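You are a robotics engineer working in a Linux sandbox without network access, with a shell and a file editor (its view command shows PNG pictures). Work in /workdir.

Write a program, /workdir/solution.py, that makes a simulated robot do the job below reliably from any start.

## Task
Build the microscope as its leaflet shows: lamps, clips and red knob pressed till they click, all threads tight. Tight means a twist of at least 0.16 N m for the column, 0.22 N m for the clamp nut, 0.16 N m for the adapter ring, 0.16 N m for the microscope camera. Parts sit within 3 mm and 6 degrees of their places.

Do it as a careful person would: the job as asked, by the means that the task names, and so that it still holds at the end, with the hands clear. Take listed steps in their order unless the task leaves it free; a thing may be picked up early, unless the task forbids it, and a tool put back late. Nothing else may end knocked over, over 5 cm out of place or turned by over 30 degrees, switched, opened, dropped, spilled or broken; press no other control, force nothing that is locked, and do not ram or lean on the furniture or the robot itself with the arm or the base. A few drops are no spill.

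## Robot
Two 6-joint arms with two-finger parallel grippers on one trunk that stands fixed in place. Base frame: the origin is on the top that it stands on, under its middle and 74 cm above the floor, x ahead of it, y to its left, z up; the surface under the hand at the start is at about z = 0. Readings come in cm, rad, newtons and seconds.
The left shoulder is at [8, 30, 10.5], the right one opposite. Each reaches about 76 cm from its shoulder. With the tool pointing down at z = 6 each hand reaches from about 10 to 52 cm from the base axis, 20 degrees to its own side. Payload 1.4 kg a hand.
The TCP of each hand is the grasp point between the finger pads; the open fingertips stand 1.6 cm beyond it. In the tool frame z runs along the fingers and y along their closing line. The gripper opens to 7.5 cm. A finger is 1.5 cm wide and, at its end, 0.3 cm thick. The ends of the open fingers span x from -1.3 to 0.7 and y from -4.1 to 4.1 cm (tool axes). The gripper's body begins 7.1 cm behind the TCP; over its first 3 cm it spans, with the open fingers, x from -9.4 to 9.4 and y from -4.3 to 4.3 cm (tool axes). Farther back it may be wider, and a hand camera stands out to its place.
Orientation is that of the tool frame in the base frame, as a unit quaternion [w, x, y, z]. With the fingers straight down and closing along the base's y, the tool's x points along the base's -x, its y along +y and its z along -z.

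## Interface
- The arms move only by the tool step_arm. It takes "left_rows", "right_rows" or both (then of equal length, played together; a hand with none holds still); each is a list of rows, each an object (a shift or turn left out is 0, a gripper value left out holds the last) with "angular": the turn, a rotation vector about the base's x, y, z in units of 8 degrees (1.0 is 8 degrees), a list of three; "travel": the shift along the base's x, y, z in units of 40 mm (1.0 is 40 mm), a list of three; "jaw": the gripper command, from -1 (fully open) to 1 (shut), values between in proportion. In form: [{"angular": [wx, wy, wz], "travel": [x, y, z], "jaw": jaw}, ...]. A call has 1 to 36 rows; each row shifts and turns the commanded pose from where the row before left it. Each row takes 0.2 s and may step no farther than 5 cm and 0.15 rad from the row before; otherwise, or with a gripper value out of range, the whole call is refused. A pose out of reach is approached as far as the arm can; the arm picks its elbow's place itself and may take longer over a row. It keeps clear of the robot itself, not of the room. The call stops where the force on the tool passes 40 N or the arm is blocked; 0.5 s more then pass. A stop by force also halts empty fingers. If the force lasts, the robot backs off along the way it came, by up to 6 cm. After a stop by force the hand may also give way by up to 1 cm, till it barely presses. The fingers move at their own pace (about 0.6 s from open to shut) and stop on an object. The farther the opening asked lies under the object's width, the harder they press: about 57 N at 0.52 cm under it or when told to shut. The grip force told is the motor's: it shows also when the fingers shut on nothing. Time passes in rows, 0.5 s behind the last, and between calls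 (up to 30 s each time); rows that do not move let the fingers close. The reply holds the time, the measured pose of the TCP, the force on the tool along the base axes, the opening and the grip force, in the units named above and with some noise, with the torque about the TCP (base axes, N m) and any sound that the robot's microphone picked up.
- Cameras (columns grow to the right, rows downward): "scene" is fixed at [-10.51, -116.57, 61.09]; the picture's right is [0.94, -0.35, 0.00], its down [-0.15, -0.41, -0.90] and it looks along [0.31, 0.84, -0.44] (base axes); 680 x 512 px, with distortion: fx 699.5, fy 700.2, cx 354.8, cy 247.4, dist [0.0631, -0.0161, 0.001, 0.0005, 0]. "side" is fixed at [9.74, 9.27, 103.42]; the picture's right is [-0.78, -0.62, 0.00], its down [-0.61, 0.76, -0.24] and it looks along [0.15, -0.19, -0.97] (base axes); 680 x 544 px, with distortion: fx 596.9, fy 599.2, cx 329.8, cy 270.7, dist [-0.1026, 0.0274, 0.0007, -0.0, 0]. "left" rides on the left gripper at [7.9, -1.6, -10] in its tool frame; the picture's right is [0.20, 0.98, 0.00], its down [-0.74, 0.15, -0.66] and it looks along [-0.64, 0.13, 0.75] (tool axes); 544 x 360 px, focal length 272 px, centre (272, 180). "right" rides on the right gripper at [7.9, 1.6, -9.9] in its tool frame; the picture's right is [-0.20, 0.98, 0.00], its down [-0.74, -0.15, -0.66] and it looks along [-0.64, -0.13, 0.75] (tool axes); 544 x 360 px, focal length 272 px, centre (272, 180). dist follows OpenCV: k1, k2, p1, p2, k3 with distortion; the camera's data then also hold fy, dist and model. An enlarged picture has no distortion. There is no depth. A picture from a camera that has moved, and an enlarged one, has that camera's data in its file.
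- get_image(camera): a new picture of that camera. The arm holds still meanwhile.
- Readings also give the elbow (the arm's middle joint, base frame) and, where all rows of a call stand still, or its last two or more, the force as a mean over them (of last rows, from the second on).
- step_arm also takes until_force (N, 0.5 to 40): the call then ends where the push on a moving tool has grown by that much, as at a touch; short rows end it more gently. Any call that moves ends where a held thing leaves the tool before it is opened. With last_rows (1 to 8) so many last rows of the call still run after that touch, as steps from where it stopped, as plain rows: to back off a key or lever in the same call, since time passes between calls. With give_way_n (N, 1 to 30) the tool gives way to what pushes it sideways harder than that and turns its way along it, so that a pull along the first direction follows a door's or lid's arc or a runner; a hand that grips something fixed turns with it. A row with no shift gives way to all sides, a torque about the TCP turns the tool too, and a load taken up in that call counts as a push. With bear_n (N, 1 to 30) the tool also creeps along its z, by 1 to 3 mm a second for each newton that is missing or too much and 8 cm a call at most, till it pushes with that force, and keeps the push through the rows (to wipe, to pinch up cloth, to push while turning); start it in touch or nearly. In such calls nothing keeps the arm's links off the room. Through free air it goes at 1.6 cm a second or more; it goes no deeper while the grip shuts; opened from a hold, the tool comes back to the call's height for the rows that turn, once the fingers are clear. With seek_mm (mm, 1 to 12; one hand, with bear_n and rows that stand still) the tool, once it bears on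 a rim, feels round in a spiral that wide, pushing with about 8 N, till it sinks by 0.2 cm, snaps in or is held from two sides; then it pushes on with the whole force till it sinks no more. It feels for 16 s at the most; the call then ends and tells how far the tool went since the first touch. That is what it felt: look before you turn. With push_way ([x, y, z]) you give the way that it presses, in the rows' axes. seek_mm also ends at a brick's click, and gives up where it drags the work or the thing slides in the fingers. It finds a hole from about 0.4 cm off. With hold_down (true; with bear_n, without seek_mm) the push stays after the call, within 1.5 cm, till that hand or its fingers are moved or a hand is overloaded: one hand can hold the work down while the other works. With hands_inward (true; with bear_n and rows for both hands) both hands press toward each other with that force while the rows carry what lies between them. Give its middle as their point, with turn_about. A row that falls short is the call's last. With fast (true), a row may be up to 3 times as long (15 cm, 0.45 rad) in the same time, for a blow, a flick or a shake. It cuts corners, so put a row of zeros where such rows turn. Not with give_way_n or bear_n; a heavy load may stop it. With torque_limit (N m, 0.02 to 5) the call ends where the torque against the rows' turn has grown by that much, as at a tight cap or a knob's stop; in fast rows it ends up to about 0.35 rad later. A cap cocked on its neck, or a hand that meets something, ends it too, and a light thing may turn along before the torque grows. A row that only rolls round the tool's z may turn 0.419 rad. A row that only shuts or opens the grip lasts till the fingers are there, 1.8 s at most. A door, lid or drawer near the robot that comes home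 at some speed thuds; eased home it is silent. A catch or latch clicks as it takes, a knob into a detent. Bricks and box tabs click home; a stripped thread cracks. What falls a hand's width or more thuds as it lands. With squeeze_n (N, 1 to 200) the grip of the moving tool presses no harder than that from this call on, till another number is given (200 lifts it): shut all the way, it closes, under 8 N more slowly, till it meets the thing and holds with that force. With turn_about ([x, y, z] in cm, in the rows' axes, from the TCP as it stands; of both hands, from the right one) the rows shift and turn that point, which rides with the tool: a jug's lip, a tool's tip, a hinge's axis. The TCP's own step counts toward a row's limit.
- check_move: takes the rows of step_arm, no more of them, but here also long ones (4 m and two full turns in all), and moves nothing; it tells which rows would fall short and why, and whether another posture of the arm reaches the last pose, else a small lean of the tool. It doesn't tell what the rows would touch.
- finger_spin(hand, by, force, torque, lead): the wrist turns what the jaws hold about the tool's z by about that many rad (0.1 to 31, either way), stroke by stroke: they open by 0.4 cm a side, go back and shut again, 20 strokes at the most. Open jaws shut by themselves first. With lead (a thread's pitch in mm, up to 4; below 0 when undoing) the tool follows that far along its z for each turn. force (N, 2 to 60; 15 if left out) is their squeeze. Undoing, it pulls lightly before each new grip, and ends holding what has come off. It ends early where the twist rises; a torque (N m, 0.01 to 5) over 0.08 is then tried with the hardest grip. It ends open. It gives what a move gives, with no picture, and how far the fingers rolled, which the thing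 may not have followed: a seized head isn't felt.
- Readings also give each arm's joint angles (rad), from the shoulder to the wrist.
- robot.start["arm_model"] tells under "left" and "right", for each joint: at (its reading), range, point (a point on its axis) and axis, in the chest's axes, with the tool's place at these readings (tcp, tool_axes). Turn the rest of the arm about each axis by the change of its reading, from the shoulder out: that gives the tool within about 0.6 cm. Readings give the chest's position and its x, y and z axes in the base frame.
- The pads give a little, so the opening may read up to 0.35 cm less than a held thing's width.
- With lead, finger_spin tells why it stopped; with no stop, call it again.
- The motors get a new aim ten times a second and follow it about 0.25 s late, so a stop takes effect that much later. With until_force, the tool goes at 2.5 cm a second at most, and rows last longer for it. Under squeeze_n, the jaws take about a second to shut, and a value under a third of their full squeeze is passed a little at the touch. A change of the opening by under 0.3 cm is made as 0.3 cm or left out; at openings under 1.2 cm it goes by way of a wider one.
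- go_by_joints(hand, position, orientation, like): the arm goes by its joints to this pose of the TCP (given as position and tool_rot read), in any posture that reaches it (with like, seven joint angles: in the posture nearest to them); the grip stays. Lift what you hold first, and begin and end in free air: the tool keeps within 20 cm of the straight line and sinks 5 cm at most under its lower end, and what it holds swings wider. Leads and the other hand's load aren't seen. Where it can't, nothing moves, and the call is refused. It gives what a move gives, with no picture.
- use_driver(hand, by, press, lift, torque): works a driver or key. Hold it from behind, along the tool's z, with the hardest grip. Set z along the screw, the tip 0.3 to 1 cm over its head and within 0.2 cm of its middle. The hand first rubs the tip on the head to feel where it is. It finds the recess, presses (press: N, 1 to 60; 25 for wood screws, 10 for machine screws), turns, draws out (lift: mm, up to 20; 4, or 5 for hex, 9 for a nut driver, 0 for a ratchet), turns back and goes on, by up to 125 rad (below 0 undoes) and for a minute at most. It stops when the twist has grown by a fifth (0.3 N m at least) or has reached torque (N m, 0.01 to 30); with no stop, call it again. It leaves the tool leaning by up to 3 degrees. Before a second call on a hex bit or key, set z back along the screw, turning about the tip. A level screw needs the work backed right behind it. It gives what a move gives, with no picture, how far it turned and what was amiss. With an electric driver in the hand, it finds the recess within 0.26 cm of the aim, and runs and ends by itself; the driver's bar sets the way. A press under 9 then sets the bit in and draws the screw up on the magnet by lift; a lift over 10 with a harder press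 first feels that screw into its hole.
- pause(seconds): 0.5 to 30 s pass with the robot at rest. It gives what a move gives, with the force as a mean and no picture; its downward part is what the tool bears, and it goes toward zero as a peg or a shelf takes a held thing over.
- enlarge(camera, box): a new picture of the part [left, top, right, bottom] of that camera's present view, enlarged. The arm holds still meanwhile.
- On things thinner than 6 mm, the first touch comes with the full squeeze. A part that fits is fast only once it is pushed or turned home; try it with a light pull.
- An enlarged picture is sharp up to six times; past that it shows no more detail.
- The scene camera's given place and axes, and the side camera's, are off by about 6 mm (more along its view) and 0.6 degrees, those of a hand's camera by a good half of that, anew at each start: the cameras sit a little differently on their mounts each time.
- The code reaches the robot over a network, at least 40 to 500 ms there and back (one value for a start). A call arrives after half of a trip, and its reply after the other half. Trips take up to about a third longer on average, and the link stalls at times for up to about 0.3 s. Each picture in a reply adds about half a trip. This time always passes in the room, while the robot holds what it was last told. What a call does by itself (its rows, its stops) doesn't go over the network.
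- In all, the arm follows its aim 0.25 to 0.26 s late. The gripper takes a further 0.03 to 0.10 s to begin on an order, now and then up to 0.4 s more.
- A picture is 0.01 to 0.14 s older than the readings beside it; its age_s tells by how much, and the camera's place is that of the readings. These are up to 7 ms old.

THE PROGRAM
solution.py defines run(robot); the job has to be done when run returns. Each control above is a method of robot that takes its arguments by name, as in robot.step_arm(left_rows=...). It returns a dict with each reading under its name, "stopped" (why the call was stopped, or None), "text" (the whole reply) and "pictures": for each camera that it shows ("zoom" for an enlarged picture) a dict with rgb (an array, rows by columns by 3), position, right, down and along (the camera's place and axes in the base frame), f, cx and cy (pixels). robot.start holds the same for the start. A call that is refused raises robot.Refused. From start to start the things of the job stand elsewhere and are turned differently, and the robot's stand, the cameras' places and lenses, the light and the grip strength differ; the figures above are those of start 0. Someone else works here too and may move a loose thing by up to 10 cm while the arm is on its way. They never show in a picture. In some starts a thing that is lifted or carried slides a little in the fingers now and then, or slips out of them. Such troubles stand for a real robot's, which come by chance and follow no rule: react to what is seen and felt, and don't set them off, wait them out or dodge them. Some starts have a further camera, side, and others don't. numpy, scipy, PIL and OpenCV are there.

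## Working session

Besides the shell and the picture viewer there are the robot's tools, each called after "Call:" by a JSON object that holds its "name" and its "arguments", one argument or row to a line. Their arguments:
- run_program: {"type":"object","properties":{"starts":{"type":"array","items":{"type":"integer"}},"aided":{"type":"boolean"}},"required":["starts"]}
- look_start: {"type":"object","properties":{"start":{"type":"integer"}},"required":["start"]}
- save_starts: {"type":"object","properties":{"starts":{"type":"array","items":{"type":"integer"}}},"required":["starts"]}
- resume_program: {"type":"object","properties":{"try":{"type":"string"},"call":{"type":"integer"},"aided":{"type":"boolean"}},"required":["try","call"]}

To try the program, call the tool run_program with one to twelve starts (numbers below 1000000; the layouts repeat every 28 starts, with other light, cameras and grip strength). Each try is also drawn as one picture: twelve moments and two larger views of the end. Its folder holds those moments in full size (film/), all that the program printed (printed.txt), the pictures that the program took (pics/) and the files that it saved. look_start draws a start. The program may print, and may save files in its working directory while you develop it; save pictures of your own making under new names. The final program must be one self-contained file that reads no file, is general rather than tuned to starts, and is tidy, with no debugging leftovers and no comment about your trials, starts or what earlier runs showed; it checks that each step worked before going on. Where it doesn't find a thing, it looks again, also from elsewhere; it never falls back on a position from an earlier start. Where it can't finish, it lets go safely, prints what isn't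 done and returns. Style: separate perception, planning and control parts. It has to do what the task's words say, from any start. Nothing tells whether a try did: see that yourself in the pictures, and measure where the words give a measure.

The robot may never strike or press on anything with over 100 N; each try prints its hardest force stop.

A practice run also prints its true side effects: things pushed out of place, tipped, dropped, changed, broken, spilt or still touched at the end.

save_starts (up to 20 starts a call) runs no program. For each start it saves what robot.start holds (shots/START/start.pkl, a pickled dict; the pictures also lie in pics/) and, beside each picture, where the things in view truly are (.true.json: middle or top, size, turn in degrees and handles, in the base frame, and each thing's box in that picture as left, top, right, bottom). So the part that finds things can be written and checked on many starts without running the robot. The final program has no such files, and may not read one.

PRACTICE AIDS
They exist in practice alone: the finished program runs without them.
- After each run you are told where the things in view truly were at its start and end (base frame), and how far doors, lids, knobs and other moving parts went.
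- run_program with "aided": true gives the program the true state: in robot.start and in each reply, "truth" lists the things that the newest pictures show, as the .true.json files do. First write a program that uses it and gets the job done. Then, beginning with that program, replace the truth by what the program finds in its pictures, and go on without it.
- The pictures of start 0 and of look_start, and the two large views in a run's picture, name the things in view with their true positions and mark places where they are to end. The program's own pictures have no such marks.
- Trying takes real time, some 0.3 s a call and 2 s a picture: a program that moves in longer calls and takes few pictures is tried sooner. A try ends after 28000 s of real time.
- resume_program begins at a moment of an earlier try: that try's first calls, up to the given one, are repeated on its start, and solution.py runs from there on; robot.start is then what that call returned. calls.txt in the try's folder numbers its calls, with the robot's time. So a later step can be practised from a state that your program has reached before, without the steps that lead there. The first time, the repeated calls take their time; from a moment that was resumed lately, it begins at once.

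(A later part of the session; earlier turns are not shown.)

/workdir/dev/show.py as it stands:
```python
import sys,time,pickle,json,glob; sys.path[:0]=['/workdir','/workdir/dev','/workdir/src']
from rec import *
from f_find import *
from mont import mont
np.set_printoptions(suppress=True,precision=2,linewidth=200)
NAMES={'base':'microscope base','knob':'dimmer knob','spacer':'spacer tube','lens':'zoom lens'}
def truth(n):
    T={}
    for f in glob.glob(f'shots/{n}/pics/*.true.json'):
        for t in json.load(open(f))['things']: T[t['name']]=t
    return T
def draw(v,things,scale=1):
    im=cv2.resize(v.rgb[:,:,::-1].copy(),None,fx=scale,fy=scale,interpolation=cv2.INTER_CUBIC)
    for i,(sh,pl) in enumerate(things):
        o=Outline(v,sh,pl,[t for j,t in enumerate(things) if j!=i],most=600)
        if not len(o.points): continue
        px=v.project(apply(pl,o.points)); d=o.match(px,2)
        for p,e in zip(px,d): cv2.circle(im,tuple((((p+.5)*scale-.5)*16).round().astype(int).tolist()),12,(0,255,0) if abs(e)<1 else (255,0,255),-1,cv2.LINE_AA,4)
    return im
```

```bash
cd /workdir && cat src/j_crew.py src/j_job.py dev/devrun.py solution.py
```

```text
from i_control import *

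# =====================================================================================
# Control, part 2: the two arms together, getting about and looking.
# =====================================================================================

UNSURVEYED = [(Shape(box((11, 50), (-55, 36), (0, 9.7), BLACK), box((31, 50), (-43, -22), (9, 21), BLACK)), np.eye(4))]
SURVEY = (("left", (33, -9), 1.0), ("left", (38, 12), 1.0), ("left", (20, 8), 1.0), ("left", (22, 26), 1.0),
          ("left", (30, -8), 0.6), ("right", (33, -13), 1.0), ("right", (32, -27), 1.0), ("right", (34, -42), 1.0))
SHOW = np.array([1, 1, 1, 57.3, 57.3, 57.3])


def log(*words):
    pass


def rest_pose(hand):
    return pose(arm_foot(hand) + (19, 5 * SIDE[hand], 21), tool_turn(15 * DEG * SIDE[hand], 24 * DEG))


def points_of(name, place, heights=(-np.inf, np.inf)):
    """Some points on a part, between two heights on it."""
    skin = shape_of(name).skin(1.0)
    skin = skin[(skin[:, 2] > heights[0]) & (skin[:, 2] < heights[1])]
    return apply(place, skin[thinned(len(skin), 60)])


class Crew:
    def __init__(self, robot, belief=None):
        self.belief = belief or Belief()
        self.eyes = Eyes(robot, self.belief)
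        self.arms = {hand: Arm(robot, self.belief, hand) for hand in SIDE}
        self.unseen, self.swept, self.busy = UNSURVEYED, [], set()

    def room(self, hand, **options):
        return Room(self.belief, hand, extra=self.unseen, **options)

    def may_move(self, hand):
        return hand not in self.busy and not self.belief.held(hand)

    def rise(self, arm):
        """Up from the start pose, straight at first, leaning out as the wrist needs it."""
        tool = arm.tool
        across = np.cross(EZ, unit((tool[:3, 3] - arm_foot(arm.hand)) * (1, 1, 0)))
        stages = [(tool[2, 3] + 2.5, 3), (18, 13)] + [(25.5, 29)] * (arm.hand == "right")
        raised = [(shifted(tool, EZ * (z - tool[2, 3])), lean) for z, lean in stages]
        arm.line(*[turned(t, -across * lean * DEG, t[:3, 3]) for t, lean in raised], step=1.5)

    def park(self, hand):
        self.arms[hand].go(joints_for(hand, rest_pose(hand)), self.room(hand))

    def go(self, hand, q, later=()):
        """Move one arm, and first the other one out of its way, also for the tool poses that come later."""
        arm, other = self.arms[hand], OTHER[hand]
        stops = [q] + [arm.posture(tool) for tool in later]
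        if self.may_move(other) and any(arms_apart(self.belief, {hand: s, other: None}) < 4.5 for s in stops):
            self.park(other)
        try:
            arm.go(q, self.room(hand))
        except NoWay:
            if self.may_move(other):
                self.park(other)
            arm.go(q, self.room(hand))

    def keep_free(self, hand, tools):
        """Keep the other arm out of the space that this one is about to use."""
        arm = self.arms[hand]
        self.swept = [thing for tool in tools for thing in self.belief.arm_things(hand, arm.posture(tool))]

    def withdraw(self, hand):
        """Draw a hand straight away from whatever it is close to."""
        arm, room = self.arms[hand], self.room(hand, apart=0.5)
        if room.clearance(arm.joints, room.body()) < 1.2:
            away = way_out(room, arm.tool, room.body())
            arm.line(shifted(arm.tool, -2.5 * arm.tool[:3, 2]) if away is None else away)

    # ---------------------------------------------------------------- finding things

    def look_round(self, hand, sure=0.62):
        view = self.eyes.picture(hand)
        self.eyes.measure_fingers(view)
        self.eyes.measure_all(view)
        for name in ON_TABLE:
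            if not self.belief.knows(name) and (name == "base" or self.belief.knows("base")):
                if self.eyes.search(view, name, sure=sure - 0.15 * (name == "tray")) and name == "tray":
                    self.eyes.measure_all(view)

    def survey(self):
        for arm in self.arms.values():
            self.rise(arm)
        for hand, spot, steepness in SURVEY:
            self.go(hand, viewpoint(self.room(hand), [(*spot, 0)], 30, lambda way: 4 * abs(steepness - way[2])))
            self.look_round(hand)
        for attempt in range(3):
            for name in ON_TABLE:
                if not self.belief.knows(name) and name in self.eyes.hints:
                    spot = self.eyes.hints.pop(name)[1]
                    hand = "left" if spot[1] > -5 else "right"
                    log("hint", name, spot)
                    self.go(hand, viewpoint(self.room(hand), [spot], 20 + shape_of(name).reach,
                                            lambda way: 4 * abs(1 - 0.15 * attempt - way[2])))
                    self.look_round(hand, 0.55)
        self.unseen = []

    def find(self, name):
        raise Trouble(f"the {name} is not to be found")

    # ---------------------------------------------------------------- measuring things

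    def inspect(self, hand, name, points):
        """Measure a thing in a picture enlarged round some points, and first the parts in place that show there."""
        belief, view = self.belief, self.eyes.close_up(hand, points)
        for other in belief.names():
            if other != name and belief.root(other) == "base":
                self.eyes.measure(view, other, 0.6)
        return self.eyes.measure(view, name, 0.55).sound

    def sees(self, hand, name, points):
        """The share of some points on a part that a hand's camera sees from where it is."""
        belief = self.belief
        eye, local = belief.place(hand + " eye")[:3, 3], apply(inv(belief.place(hand + " eye")), points)
        inside = (np.abs(FOCAL * local[:, :2]) < PICTURE / 2 * local[:, 2:]).all(1) & (local[:, 2] < 32)
        things = belief.things([name]) + belief.hand_things(hand) + belief.arm_things(OTHER[hand])
        return inside.mean() * share_seen(eye, points, things)

    def watch(self, hand, name, points, tried=(), height=0.4):
        """Bring a hand's camera to where it sees some points across the other camera's line of sight."""
        belief = self.belief
        first = unit(belief.place(OTHER[hand] + " eye")[:3, 3] - np.mean(points, axis=0))
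        things = belief.things([name]) + belief.arm_things(OTHER[hand])
        room = self.room(hand, swept=self.swept, apart=4.0)
        q = viewpoint(room, points, 20, lambda way: 3 * (way @ first) ** 2 + 2 * abs(way[2] - height), things, tried)
        if effort(q, self.arms[hand].joints) > 3:
            self.arms[hand].go(q, self.room(hand))
            self.eyes.measure_all(self.eyes.picture(hand))
        return unit(belief.place(hand + " eye")[:3, 3] - np.mean(points, axis=0))
from i_control import *

# =====================================================================================
# The job.
# =====================================================================================

UNSURVEYED = [(Shape(box((11, 50), (-55, 36), (0, 9.7), BLACK), box((31, 50), (-43, -22), (9, 21), BLACK)), np.eye(4))]
SURVEY = (("left", (33, -9), 1.0), ("left", (38, 12), 1.0), ("left", (20, 8), 1.0), ("left", (22, 26), 1.0),
          ("left", (30, -8), 0.6), ("right", (33, -13), 1.0), ("right", (32, -27), 1.0), ("right", (34, -42), 1.0))


def log(*words):
    pass


def rest_pose(hand):
    return pose(arm_foot(hand) + (19, 5 * SIDE[hand], 21), tool_turn(15 * DEG * SIDE[hand], 24 * DEG))


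def corners_of(belief, name):
    skin = shape_of(name).skin(1.0)
    return apply(belief.place(name), skin[thinned(len(skin), 60)])


class Builder:
    def __init__(self, robot, belief=None):
        self.robot, self.belief = robot, belief or Belief()
        self.eyes = Eyes(robot, self.belief)
        self.arms = {hand: Arm(robot, self.belief, hand) for hand in SIDE}
        self.swept = []

    def room(self, hand, extra=(), **options):
        unseen = [] if all(self.belief.knows(name) for name in ON_TABLE) else UNSURVEYED
        return Room(self.belief, hand, extra=[*unseen, *extra], **options)

    def rise(self, arm):
        """Up from the start pose, straight at first, leaning out as the wrist needs it."""
        tool = arm.tool
        across = np.cross(EZ, unit((tool[:3, 3] - arm_foot(arm.hand)) * (1, 1, 0)))
        stages = [(tool[2, 3] + 2.5, 3), (18, 13)] + [(25.5, 29)] * (arm.hand == "right")
        raised = [(shifted(tool, EZ * (z - tool[2, 3])), lean) for z, lean in stages]
        arm.line(*[turned(t, -across * lean * DEG, t[:3, 3]) for t, lean in raised], step=1.5)

    def park(self, hand):
        self.arms[hand].go(joints_for(hand, rest_pose(hand)), self.room(hand))

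    def go(self, hand, q, later=(), opening=None):
        """Move one arm, and first the other one out of its way, also for the tool poses that come later."""
        arm = self.arms[hand]
        if opening is not None:
            arm.open(opening)
        body = self.room(hand).body()
        stops = [q] + [joints_for(hand, tool) for tool in later]
        crowded, alone = self.room(hand), self.room(hand, other_arm=False)
        if any(crowded.clearance(s, body) < alone.clearance(s, body) or self.arms_apart(hand, s) < 3 for s in stops):
            self.park(OTHER[hand])
        try:
            arm.go(q, self.room(hand))
        except Trouble:
            self.park(OTHER[hand])
            arm.go(q, self.room(hand))

    def arms_apart(self, hand, q):
        points = apply(chain(hand, q)[0], hand_body(hand, OPEN).points)
        return min(shape.distance(place, points, 5.0) for shape, place in self.belief.arm_things(OTHER[hand]))

    def look_round(self, hand, sure=0.62):
        view = self.eyes.picture(hand)
        self.eyes.measure_fingers(view)
        self.eyes.measure_all(view)
        for name in ON_TABLE:
            if not self.belief.knows(name) and (name == "base" or self.belief.knows("base")):
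                if self.eyes.search(view, name, sure=sure - 0.15 * (name == "tray")) and name == "tray":
                    self.eyes.measure_all(view)

    def survey(self):
        for arm in self.arms.values():
            self.rise(arm)
        for hand, spot, steepness in SURVEY:
            self.go(hand, viewpoint(self.room(hand), [(*spot, 0)], 30, lambda way: 4 * abs(steepness - way[2])))
            self.look_round(hand)
        for attempt in range(3):
            for name in ON_TABLE:
                if not self.belief.knows(name) and name in self.eyes.hints:
                    spot = self.eyes.hints.pop(name)[1]
                    hand = "left" if spot[1] > -5 else "right"
                    log("hint", name, spot)
                    self.go(hand, viewpoint(self.room(hand), [spot], 20 + shape_of(name).reach,
                                            lambda way: 4 * abs(1 - 0.15 * attempt - way[2])))
                    self.look_round(hand, 0.55)

    def inspect(self, hand, name, also=(), points=None):
        """Measure a thing, and maybe others, in an enlarged picture."""
        view = self.eyes.close_up(hand, corners_of(self.belief, name) if points is None else points)
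        for other in also:
            self.eyes.measure(view, other, 0.55)
        return self.eyes.measure(view, name, 0.55)

    def take(self, name, choices):
        belief, part = self.belief, PARTS[name]
        for taking in choices[:25]:
            hand, grip, tool = taking.hand, taking.grip, belief.place(name) @ taking.hold
            hover = way_out(self.room(hand, other_arm=False), tool, hand_body(hand, round(grip.opening, 1)))
            if hover is not None:
                break
        else:
            raise Trouble(f"no way to take the {name}")
        arm = self.arms[hand]
        log("TAKE", name, hand, taking.lean / DEG, taking.heading / DEG, grip.tip, grip.at, taking.cost)
        self.go(hand, joints_for(hand, hover), [tool], grip.opening)
        offset = hover[:3, 3] - tool[:3, 3]
        if belief.parent[name]:
            belief.loosen(belief.parent[name], in_plane(belief.place(belief.parent[name]), 0.3, 1.5))
        belief.loosen(name, in_plane(belief.place(name), 0.15, 0 if part.any_yaw else 4))
        self.eyes.measure_all(self.eyes.picture(hand))
        if not self.inspect(hand, name).sound:
            raise Trouble(f"{name} is not where it was")
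        arm.line(shifted(belief.place(name) @ taking.hold, 0.5 * offset))
        self.inspect(hand, name)
        arm.settle(belief.place(name) @ taking.hold, 0.12, 3)
        log("at grasp", untwist(inv(belief.place(name) @ taking.hold) @ arm.tool))
        width = arm.shut()
        log("width", width, grip.width)
        belief.hang(name, hand + " fingers")
        local = belief.local[name]
        middle = apply(local, (*grip.at, grip.tip + 0.5))
        belief.put(name, shifted(local, -EY * middle[1]), spread(0.12, (2.5, 2.5, 0 if part.any_yaw else 5)), hand + " fingers")
        arm.weight = part.weight
        arm.line(shifted(arm.tool, EZ * (part.lift + 2.0)), step=0.6)
        self.inspect(hand, name)
        log("in hand", untwist(taking.hold @ belief.local[name]) * SHOW, "force", arm.force)
        return taking

    def watch(self, hand, name, points):
        """Bring a hand's camera to where it sees some points across the other camera's line of sight."""
        belief = self.belief
        first = unit(belief.place(OTHER[hand] + " eye")[:3, 3] - np.mean(points, axis=0))
        things = belief.things([name]) + belief.arm_things(OTHER[hand])
        room = self.room(hand, swept=self.swept, apart=4.0)
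        q = viewpoint(room, points, 20, lambda way: 3 * abs(way @ first) ** 2 + 2 * abs(way[2] - 0.4), things)
        if effort(q, self.arms[hand].joints) > 3:
            self.arms[hand].go(q, self.room(hand))

    def check(self, load, hands=tuple(SIDE)):
        """Measure a held part against what it goes onto."""
        belief = self.belief
        fixed = [name for name in belief.names() if belief.root(name) == "base"]
        points = np.vstack([corners_of(belief, load.name), load.seat(load.part.depth - 1)[:3, 3]])
        return [self.inspect(hand, load.name, fixed, points).sound for hand in hands]

    def bring(self, name, taking):
        belief, hand, part = self.belief, taking.hand, PARTS[name]
        arm, load = self.arms[hand], Load(belief, name, hand, taking.grip)
        putting = puttings(self.room(hand, other_arm=False), name, taking.grip, load.hold)[0]
        load.yaw, load.slide = putting.yaw, putting.slide
        stops = [load.tool(z) for z in np.linspace(part.depth + 1.2, load.slide, 4)]
        self.go(hand, arm.posture(stops[0]), stops[1:])
        stops += [shifted(stops[-1], -5 * EZ)] * (part.joint == "click")
        self.swept = [thing for tool in stops for thing in belief.arm_things(hand, arm.posture(tool))]
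        belief.loosen(name, spread(0.08, 1.5))
        belief.loosen("base", in_plane(belief.place("base"), 0.1, 0.4))
        self.eyes.measure_all(self.eyes.picture(hand))
        self.check(load, [hand])
        log("own", load.miss() * SHOW)
        self.watch(OTHER[hand], name, apply(load.seat(part.depth), shape_of(name).skin(1.0)[::7]))
        self.eyes.measure_all(self.eyes.picture(OTHER[hand]))
        self.check(load, [OTHER[hand]])
        log("both", load.miss() * SHOW)
        return load

    def align(self, load):
        arm, height = self.arms[load.hand], load.part.depth + 0.45
        arm.line(load.tool(height))
        for _ in range(3):
            self.check(load)
            for _ in range(3):
                if np.hypot(*load.miss()[:2]) > 0.08 or np.linalg.norm(load.miss()[3:]) > 0.8 * DEG:
                    arm.correct(load.tool(height))
            log("aligned", load.miss() * SHOW)
            if np.hypot(*load.miss()[:2]) < 0.12:
                break

    def enter(self, load, down_to, enough):
        """Lower a held part onto its seat until its height over it is down to enough."""
        arm = self.arms[load.hand]
        for attempt in range(4):
            self.align(load)
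            arm.line(load.tool(max(down_to, load.part.depth - 0.8)), step=0.25)
            log("lowered", load.miss() * SHOW, arm.force)
            if load.miss()[2] > max(enough, load.part.depth - 0.5):
                arm.line(load.tool(max(down_to, load.part.depth - 0.8)), step=0.5, push=4, rest=3)
                log("nudged", load.miss() * SHOW, arm.force)
            if load.miss()[2] < max(enough, load.part.depth - 0.5):
                return
        raise Trouble(f"the {load.name} doesn't go in")

    def press(self, load):
        arm = self.arms[load.hand]
        self.enter(load, 0.1, 0.4)
        self.check(load)
        log("before press", load.miss() * SHOW)
        q, arm.sounds, last = arm.posture(turned(arm.tool, -EZ * load.miss()[5], load.seat()[:3, 3])), "", 0
        for push in (10, 15, 20, 24, 28):
            stopped, last = arm.bear(q, last, push), push
            log("push", push, arm.force, load.miss() * SHOW, arm.sounds, stopped)
            if stopped or "snap" in arm.sounds:
                break
        arm.send([arm.aim_for(q)], step=1.0, rest=2)

    def set_down(self, load):
        arm, part = self.arms[load.hand], load.part
        self.enter(load, load.slide, load.slide + 0.2)
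        arm.line(*[load.tool(z) for z in np.linspace(load.miss()[2], load.slide, 6)[1:]], step=0.5, rest=2)
        log("down", load.slide, load.miss() * SHOW, arm.force)
        if not part.any_yaw:
            self.check(load)
            arm.correct(load.tool(load.slide))
            log("down", load.miss() * SHOW, arm.force)

    def screw(self, name):
        belief, part = self.belief, PARTS[name]
        for turning in turnings(belief, name)[:10]:
            hand, grip = turning.hand, turning.grip
            middle = seat_of(belief, name, 0.3) @ grip.tool(turning.heading - turning.length / 2, turning.lean)
            hover = way_out(self.room(hand, other_arm=False), middle, hand_body(hand, round(grip.round_about, 1)))
            if hover is not None:
                break
        arm = self.arms[hand]
        log("TURN", hand, turning.lean / DEG, turning.length / DEG, grip.tip)
        height = self.height(name)

        def arc(first, last):
            return [seat_of(belief, name, height) @ grip.tool(turning.heading - a, turning.lean)
                    for a in np.linspace(first, last, 2 + int(abs(last - first) / (6 * DEG)))]

        self.go(hand, arm.posture(hover), arc(0, turning.length)[::4], grip.round_about)
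        self.swept = [thing for tool in arc(0, turning.length)[::3] for thing in belief.arm_things(hand, arm.posture(tool))]
        foot = apply(seat_of(belief, name), [(x, y, z) for x in (-2, 2) for y in (-2, 2) for z in (-1, 4)])
        self.watch(OTHER[hand], name, foot)
        fixed = [other for other in belief.names() if belief.root(other) == "base" and other != name]
        for either in SIDE:
            self.eyes.measure_all(self.eyes.picture(either))
            self.inspect(either, name, fixed, foot)
        height = self.height(name)
        arm.line(*arc(turning.length / 2, 0), step=1.0)
        for stroke in range(20):
            self.inspect(hand, name, fixed, foot)
            arm.shut()
            twists = []
            for a, b in ((0, 0.5), (0.5, 1)):
                arm.line(*arc(a * turning.length, b * turning.length), push=3, step=1.3)
                twists.append(arm.twist(seat_of(belief, name)[:3, 3]))
                force = arm.force
            arm.line(arc(turning.length, turning.length)[0])
            arm.open(grip.round_about)
            belief.loosen(name, spread((0, 0, 0.1), 0))
            self.inspect(hand, name, fixed, foot)
            self.inspect(OTHER[hand], name, fixed, foot)
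            height = self.height(name)
            log("stroke", stroke, np.array(twists), force, height, arm.sounds)
            if min(twists) > 0.18:
                break
            arm.line(*arc(turning.length, 0), step=1.8)
        arm.line(*arc(turning.length, turning.length / 2), step=1.5)
        arm.line(hover)
        self.swept = []

    def height(self, name):
        return (inv(PARTS[name].seat) @ self.belief.local[name])[2, 3]

    def let_go(self, load):
        belief, name, arm = self.belief, load.name, self.arms[load.hand]
        yaw = 0 if load.part.any_yaw else load.miss()[5]
        if arm.weight > 1:
            arm.weight, arm.trim = 0.0, np.zeros(6)
            arm.line(arm.tool, step=0.4)
        arm.open(load.grip.ajar)
        log("opened", arm.sounds)
        belief.put(name, load.part.seat @ upright(0, 0, 0.5 * (load.part.joint == "thread"), yaw),
                   spread((0.1, 0.1, 0.25), (1, 1, 0 if load.part.any_yaw else 3)), load.part.host)
        room = self.room(load.hand)
        arm.line(way_out(room, arm.tool, room.body()))
        self.swept = []
        fixed = [other for other in belief.names() if belief.root(other) == "base" and other != name]
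        for hand in SIDE:
            self.inspect(hand, name, fixed)
        miss = untwist(inv(load.part.seat) @ belief.local[name])
        log("END", name, miss * SHOW)
        belief.put(name, load.part.seat @ upright(0, 0, miss[2] * (load.part.joint == "thread"), 0 if load.part.any_yaw else miss[5]),
                   spread(0.03, (0.15, 0.15, 0 if load.part.any_yaw else 0.7)), load.part.host)


SHOW = np.array([1, 1, 1, 57.3, 57.3, 57.3])


class Load:
    """A part in a hand, on its way to its seat."""

    def __init__(self, belief, name, hand, grip):
        self.belief, self.name, self.hand, self.grip, self.part = belief, name, hand, grip, PARTS[name]
        self.yaw = self.slide = 0.0

    @property
    def hold(self):
        return inv(self.belief.place(self.name)) @ self.belief.place(self.hand)

    def seat(self, z=0.0):
        return seat_of(self.belief, self.name, z, self.yaw)

    def tool(self, z=0.0):
        return self.seat(z) @ self.hold

    def miss(self):
        return untwist(inv(self.seat()) @ self.belief.place(self.name))
"""dev only: logging, overlays, checkpoints"""
import sys,os,time,pickle,traceback; sys.path[:0]=['/workdir/dev','/workdir/src']
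from rec import Rec
import j_job, f_find
from j_job import *
np.set_printoptions(suppress=True,precision=2,linewidth=200)
class D: pass
def log(*w):
    D.f.write(f'{D.rec.n-1+D.n0} '+' '.join('%.2f'%x if isinstance(x,float) else str(x) for x in w)+'\n'); D.f.flush()
def overlay(eyes,view,name,fit):
    view.dev=getattr(view,'dev',[]); sh=shape_of(name)
    o=Outline(view,sh,fit.place,eyes.belief.things([name]),300) if fit.count else None
    if o is not None and len(o.points):
        px=view.project(apply(fit.place,o.points)); D.rec.note(n=view.n,name=name,camera=view.camera,place=fit.place,share=fit.share,tools={h:(eyes.belief.place(h+" fingers"),eyes.belief.opening[h]) for h in SIDE},px=px.astype(np.float32),ok=np.abs(o.match(px,2*fit.tolerance))<fit.tolerance)
def start(robot,n0=0):
    D.rec=Rec(robot); D.f=open('log.txt','w'); D.line=''; D.n0=n0
    for m in list(sys.modules.values()):
        if getattr(m,'__file__',None) and '/workdir/src/' in m.__file__: m.log=log
    om,ov=Eyes.measure,Eyes.view
    def view(s,*a):
        v=ov(s,*a); v.n=D.rec.n-1; return v
    def measure(s,v,name,*a,**k):
        f=om(s,v,name,*a,**k)
        if f.count: log('   fit',v.hand[0],name,f.count,'%.2f/%.1f'%(f.share,f.surprise),'' if f.sound else 'BAD'); overlay(s,v,name,f)
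        return f
    Eyes.view,Eyes.measure=view,measure
    return D.rec
def save(b,tag,**kw):
    pickle.dump(dict(belief=b.belief,arms={h:(a.aim,a.trim) for h,a in b.arms.items()},attrs={k:v for k,v in vars(b).items() if k not in('robot','belief','eyes','arms')},call=D.rec.n-1+D.n0,**kw),open(f'state_{tag}.pkl','wb')); log('SAVED',tag)
def resume(robot,run,tag):
    """belief from a checkpoint; robot.start is the reply of that call"""
    import glob
    d=sorted(glob.glob('/workdir/runs/'+run+'*'))[-1]
    S=pickle.load(open(f'{d}/state_{tag}.pkl','rb')); open('n0','w').write(str(S['call']))
    robot=start(robot,S['call']); b=Builder(robot,S['belief'])
    for k,v in S.get('attrs',{}).items(): setattr(b,k,v)
    for h,(aim,trim) in S.get('arms',{}).items(): b.arms[h].aim,b.arms[h].trim=aim,trim
    return robot,b,b.belief,S
def heard(r): return [l for l in r['text'].split('\n') if not l.startswith(('left_','right_','time','chest','left joints','right joints','stops so'))]
def guard(b,f):
    try: f()
    except Exception as e:
        save(b,'crash'); tb=traceback.extract_tb(e.__traceback__); print('CRASH',D.rec.n-1+D.n0,repr(e),[f'{os.path.basename(t.filename)[:1]}:{t.name}:{t.lineno}' for t in tb[1:]])
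def replay_aims(b,run,call):
    """bring the arms' aims from the checkpoint that `run` began with up to its call `call`"""
    import glob; from rec import load
    d=sorted(glob.glob('/workdir/runs/'+run+'*'))[-1]; n0=int(open(d+'/n0').read()); open('n0','w').write(str(call)); D.n0=call
    for n,name,kw,r in load(d):
        if name!='step_arm' or n+n0>call: continue
        for h,a in b.arms.items():
            for w in kw.get(h+'_rows',[]): a.aim=pose(a.aim[:3,3]+4*np.array(w.get('travel',[0,0,0])),rot(np.array(w.get('angular',[0,0,0]))*8*DEG)@a.aim[:3,:3])
            if r['stopped'] and h+'_rows' in kw: a.aim=chain(h,np.delete(r[h+'_joint angles'],2))[0]
import sys; sys.path.insert(0,'/workdir/dev')
from devrun import *
def run(robot):
    robot,b,B,S=resume(robot,'017','column'); load=S['load']; load.belief=B; load.part=PARTS['column']; load.grip.round_about=3.3
    def main():
        b.let_go(load); b.screw('column'); B.put('column',PARTS['column'].seat,spread(.03,.15),'base'); save(b,'column')
        for n in ('collar','lamp bracket','spacer','ring light','focus arm'):
            t=b.take(n,takings(B,n)); l=b.bring(n,t); b.set_down(l); b.let_go(l); save(b,n)
    guard(b,main)
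```

View /workdir/start0/pics/000_side.png

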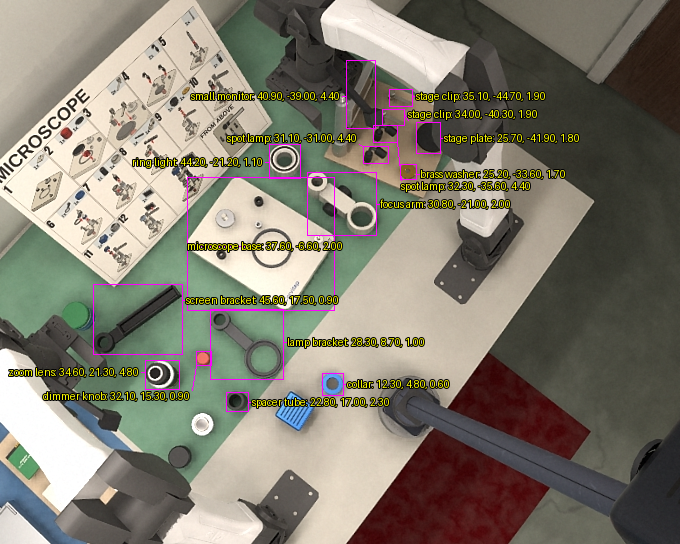

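```bash
cd /workdir && ls . v | head -80; cat dev/lg.py dev/ov.py dev/rec.py t3.py dev/fake.py
```

```text
.:
dev
mont.py
pics
runs
shots
solution.py
src
start0
t1.py
t10.py
t2.py
t3.py
t4.py
t5.py
t6.py
t7.py
t8.py
t9.py
t_kin.py
v

v:
a.png
a.txt
b.png
b.txt
left.png
right.png
"""python dev/lg.py RUN [from to] [-a]: log with fits folded (only doubtful ones unless -a)"""
import sys,glob,re
d=sorted(glob.glob('/workdir/runs/'+sys.argv[1]+'*'))[-1]; A=[a for a in sys.argv[2:] if a[0]!='-']
a,b=(int(A[0]),int(A[1])) if A else (0,1e9); buf=''
for l in open(d+'/log.txt'):
    w=l.split()
    if not w[0].isdigit() or not a<=int(w[0])<=b: continue
    if w[1]=='fit':
        if '-a' in sys.argv or 'BAD' in l and '-q' not in sys.argv: buf+=' | '+w[0]+' '.join(w[2:]).replace('BAD','X')
    else:
        if buf: print('  ',buf[:400]); buf=''
        print(re.sub(r'(?<![\d.])(-?)0\.',r'\1.',' '.join(w))[:260])
if buf: print('  ',buf[:400])
"""python dev/ov.py RUN n n n : pictures with fit overlays -> v/a.png"""
import sys,glob; sys.path[:0]=['/workdir/dev','/workdir']
from rec import *
from mont import mont
d=sorted(glob.glob('/workdir/runs/'+sys.argv[1]+'*'))[-1]; L=load(d); n0=int(open(d+'/log.txt').readline().split()[0]) if 0 else 0
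import os
if os.path.exists(d+'/n0'): n0=int(open(d+'/n0').read())
ims=[]; labs=[]; plain='-p' in sys.argv
for n in [int(a)-n0 for a in sys.argv[2:] if a[0]!='-']:
    im=cv2.imread(glob.glob(f'{d}/im/{n:04d}_*')[0]); im=(255*(im/255.)**.85).astype(np.uint8)
    for e in L:
        if e[1]=='note' and e[2].get('n')==n and not plain:
            for p,ok in zip(e[2]['px'],e[2]['ok']): cv2.circle(im,tuple((p*16).round().astype(int).tolist()),10,(0,255,0) if ok else (255,0,255),-1,cv2.LINE_AA,4)
    ims.append(im); labs.append(str(n+n0))
cv2.imwrite('/workdir/v/a.png',mont(ims,min(3,len(ims)) if len(ims)!=4 else 2,1,labs))
"""dev only: record every call"""
import pickle, time, numpy as np, cv2, os
class Rec:
    def __init__(s, robot):
        s._r=robot; s.start=robot.start; s.Refused=robot.Refused; s.f=open('rec.pkl','wb'); s.n=0
        os.makedirs('im',exist_ok=True); s._save('start',{},robot.start)
    def _save(s,name,kw,r):
        d=dict(r); d['pictures']={}
        for c,p in r.get('pictures',{}).items():
            p=dict(p); fn=f'im/{s.n:04d}_{c}.jpg'; cv2.imwrite(fn,p.pop('rgb')[:,:,::-1],[cv2.IMWRITE_JPEG_QUALITY,98,cv2.IMWRITE_JPEG_SAMPLING_FACTOR,cv2.IMWRITE_JPEG_SAMPLING_FACTOR_444]); p['file']=fn; d['pictures'][c]=p
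        pickle.dump((s.n,name,kw,d),s.f); s.f.flush(); s.n+=1
    def note(s,**kw):
        pickle.dump((s.n,'note',kw,{}),s.f); s.f.flush()
    def __getattr__(s,name):
        f=getattr(s._r,name)
        def g(**kw):
            r=f(**kw); s._save(name,kw,r); return r
        return g
def load(d):
    out=[]
    with open(d+'/rec.pkl','rb') as f:
        while True:
            try: e=pickle.load(f)
            except EOFError: break
            for p in e[3].get('pictures',{}).values(): p['file']=d+'/'+p['file']
            out.append(e)
    return out
def pic(p):
    p=dict(p); p['rgb']=cv2.imread(p['file'])[:,:,::-1].copy(); return p
import sys; sys.path.insert(0,'dev')
from show import *
from h_grasp import *
import pickle
def world(n):
    T=truth(n); b=Belief(); s=pickle.load(open(f'shots/{n}/start.pkl','rb'))
    for h in SIDE: b.read_joints(h,np.delete(s[h+'_joint angles'],2))
    off={'lamp bracket':(0,5.8),'focus arm':(0,5.4),'screen bracket':(-6.87,0)}
    for k in ON_TABLE:
        t=T.get(NAMES.get(k,k))
        if t: b.put(k,upright(*t['centre'][:2],0,t['yaw']*DEG)@upright(*off.get(k,(0,0))),spread(.1,1))
    t=T['stage plate']; b.put('tray',upright(*t['centre'][:2],0,t['yaw']*DEG)@upright(-2,7),spread(.1,1))
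    for k,l in ON_TRAY.items(): b.put(k,l,spread(.1,1),'tray')
    for k,p in (('nut',(30,27)),('adapter',(22,28)),('camera',(16,17))): b.put(k,upright(*p,0,.3),spread(.1,1))
    return b
def spots(b,k):
    g=np.mgrid[16:45:4,-30:27:4].reshape(2,-1).T; p=b.place(k)[:2,3]
    return g[np.argsort(np.linalg.norm(g-(.5*p+(13,-3)),axis=1))]
if __name__=='__main__':
  only=[a for a in sys.argv[1:] if not a.isdigit()]
  for n in [int(a) for a in sys.argv[1:] if a.isdigit()]:
    b=world(n); s=f'{n}:'
    for k,p in PARTS.items():
        if not only or k in only:
            t0=time.time(); P=Planner(b,k); ts=P.direct()
            if ts:
                c,t=ts[0]; pu=puttings(P.without[t.hand],k,t.grip,t.hold)[0]
                s+=f' | {k} {len(ts)} {t.hand[0]}{t.lean/DEG:.0f} c{c:.1f}'+(f' s{pu.slide:.1f}' if pu.slide>1 else '')
            else:
                F=P.pickings(p.lift+1.5); s+=f' | {k} DETOUR {len(F)}'
                for D in (P.by_table(F,spots(b,k)),P.by_hand(F)):
                    if D:
                        c,d=D[0]; t=d.first; s+=f' [{len(D)} c{c:.1f} {t.hand[0]}{t.lean/DEG:.0f} {d.place[:3,3].round().astype(int)}'+(f' {d.taker.hand[0]}{d.taker.lean/DEG:.0f}]' if d.taker else ']')
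                    else: s+=' [-]'
                s+=f' {time.time()-t0:.0f}s'
        b.put(k,p.seat,spread(.1,1),p.host)
    print(s,flush=True)
"""dev only: a robot that just goes where it is told"""
import sys,pickle; sys.path.insert(0,'/workdir/src')
from a_geometry import *
class Fake:
    class Refused(Exception): pass
    def __init__(s,n):
        s.start=pickle.load(open(f'/workdir/shots/{n}/start.pkl','rb')); s.t=0; s.g={h:7.5 for h in SIDE}
        s.T={h:chain(h,np.delete(s.start[h+'_joint angles'],2))[0] for h in SIDE}
    def rep(s):
        r=dict(s.start,time=s.t,stopped=None,pictures={})
        for h in SIDE:
            q=joints_for(h,s.T[h]); r[h+'_joint angles']=np.insert(q,2,0); r[h+'_finger_gap']=s.g[h]
            if joint_room(q)<0: print('LIMIT',h,q)
        return r
    def step_arm(s,**kw):
        for h in SIDE:
            for w in kw.get(h+'_rows',[]):
                t=np.array(w.get('travel',[0,0,0]))*4; a=np.array(w.get('angular',[0,0,0]))*8*DEG
                assert np.linalg.norm(t)<=5 and np.linalg.norm(a)<=.15
                s.T[h]=pose(s.T[h][:3,3]+t,rot(a)@s.T[h][:3,:3]); s.t+=.2
                if 'jaw' in w: s.g[h]=3.75*(1-w['jaw'])
        s.t+=.6; return s.rep()
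    def get_image(s,camera): return dict(pictures={camera:s.start['pictures'][camera]})
```

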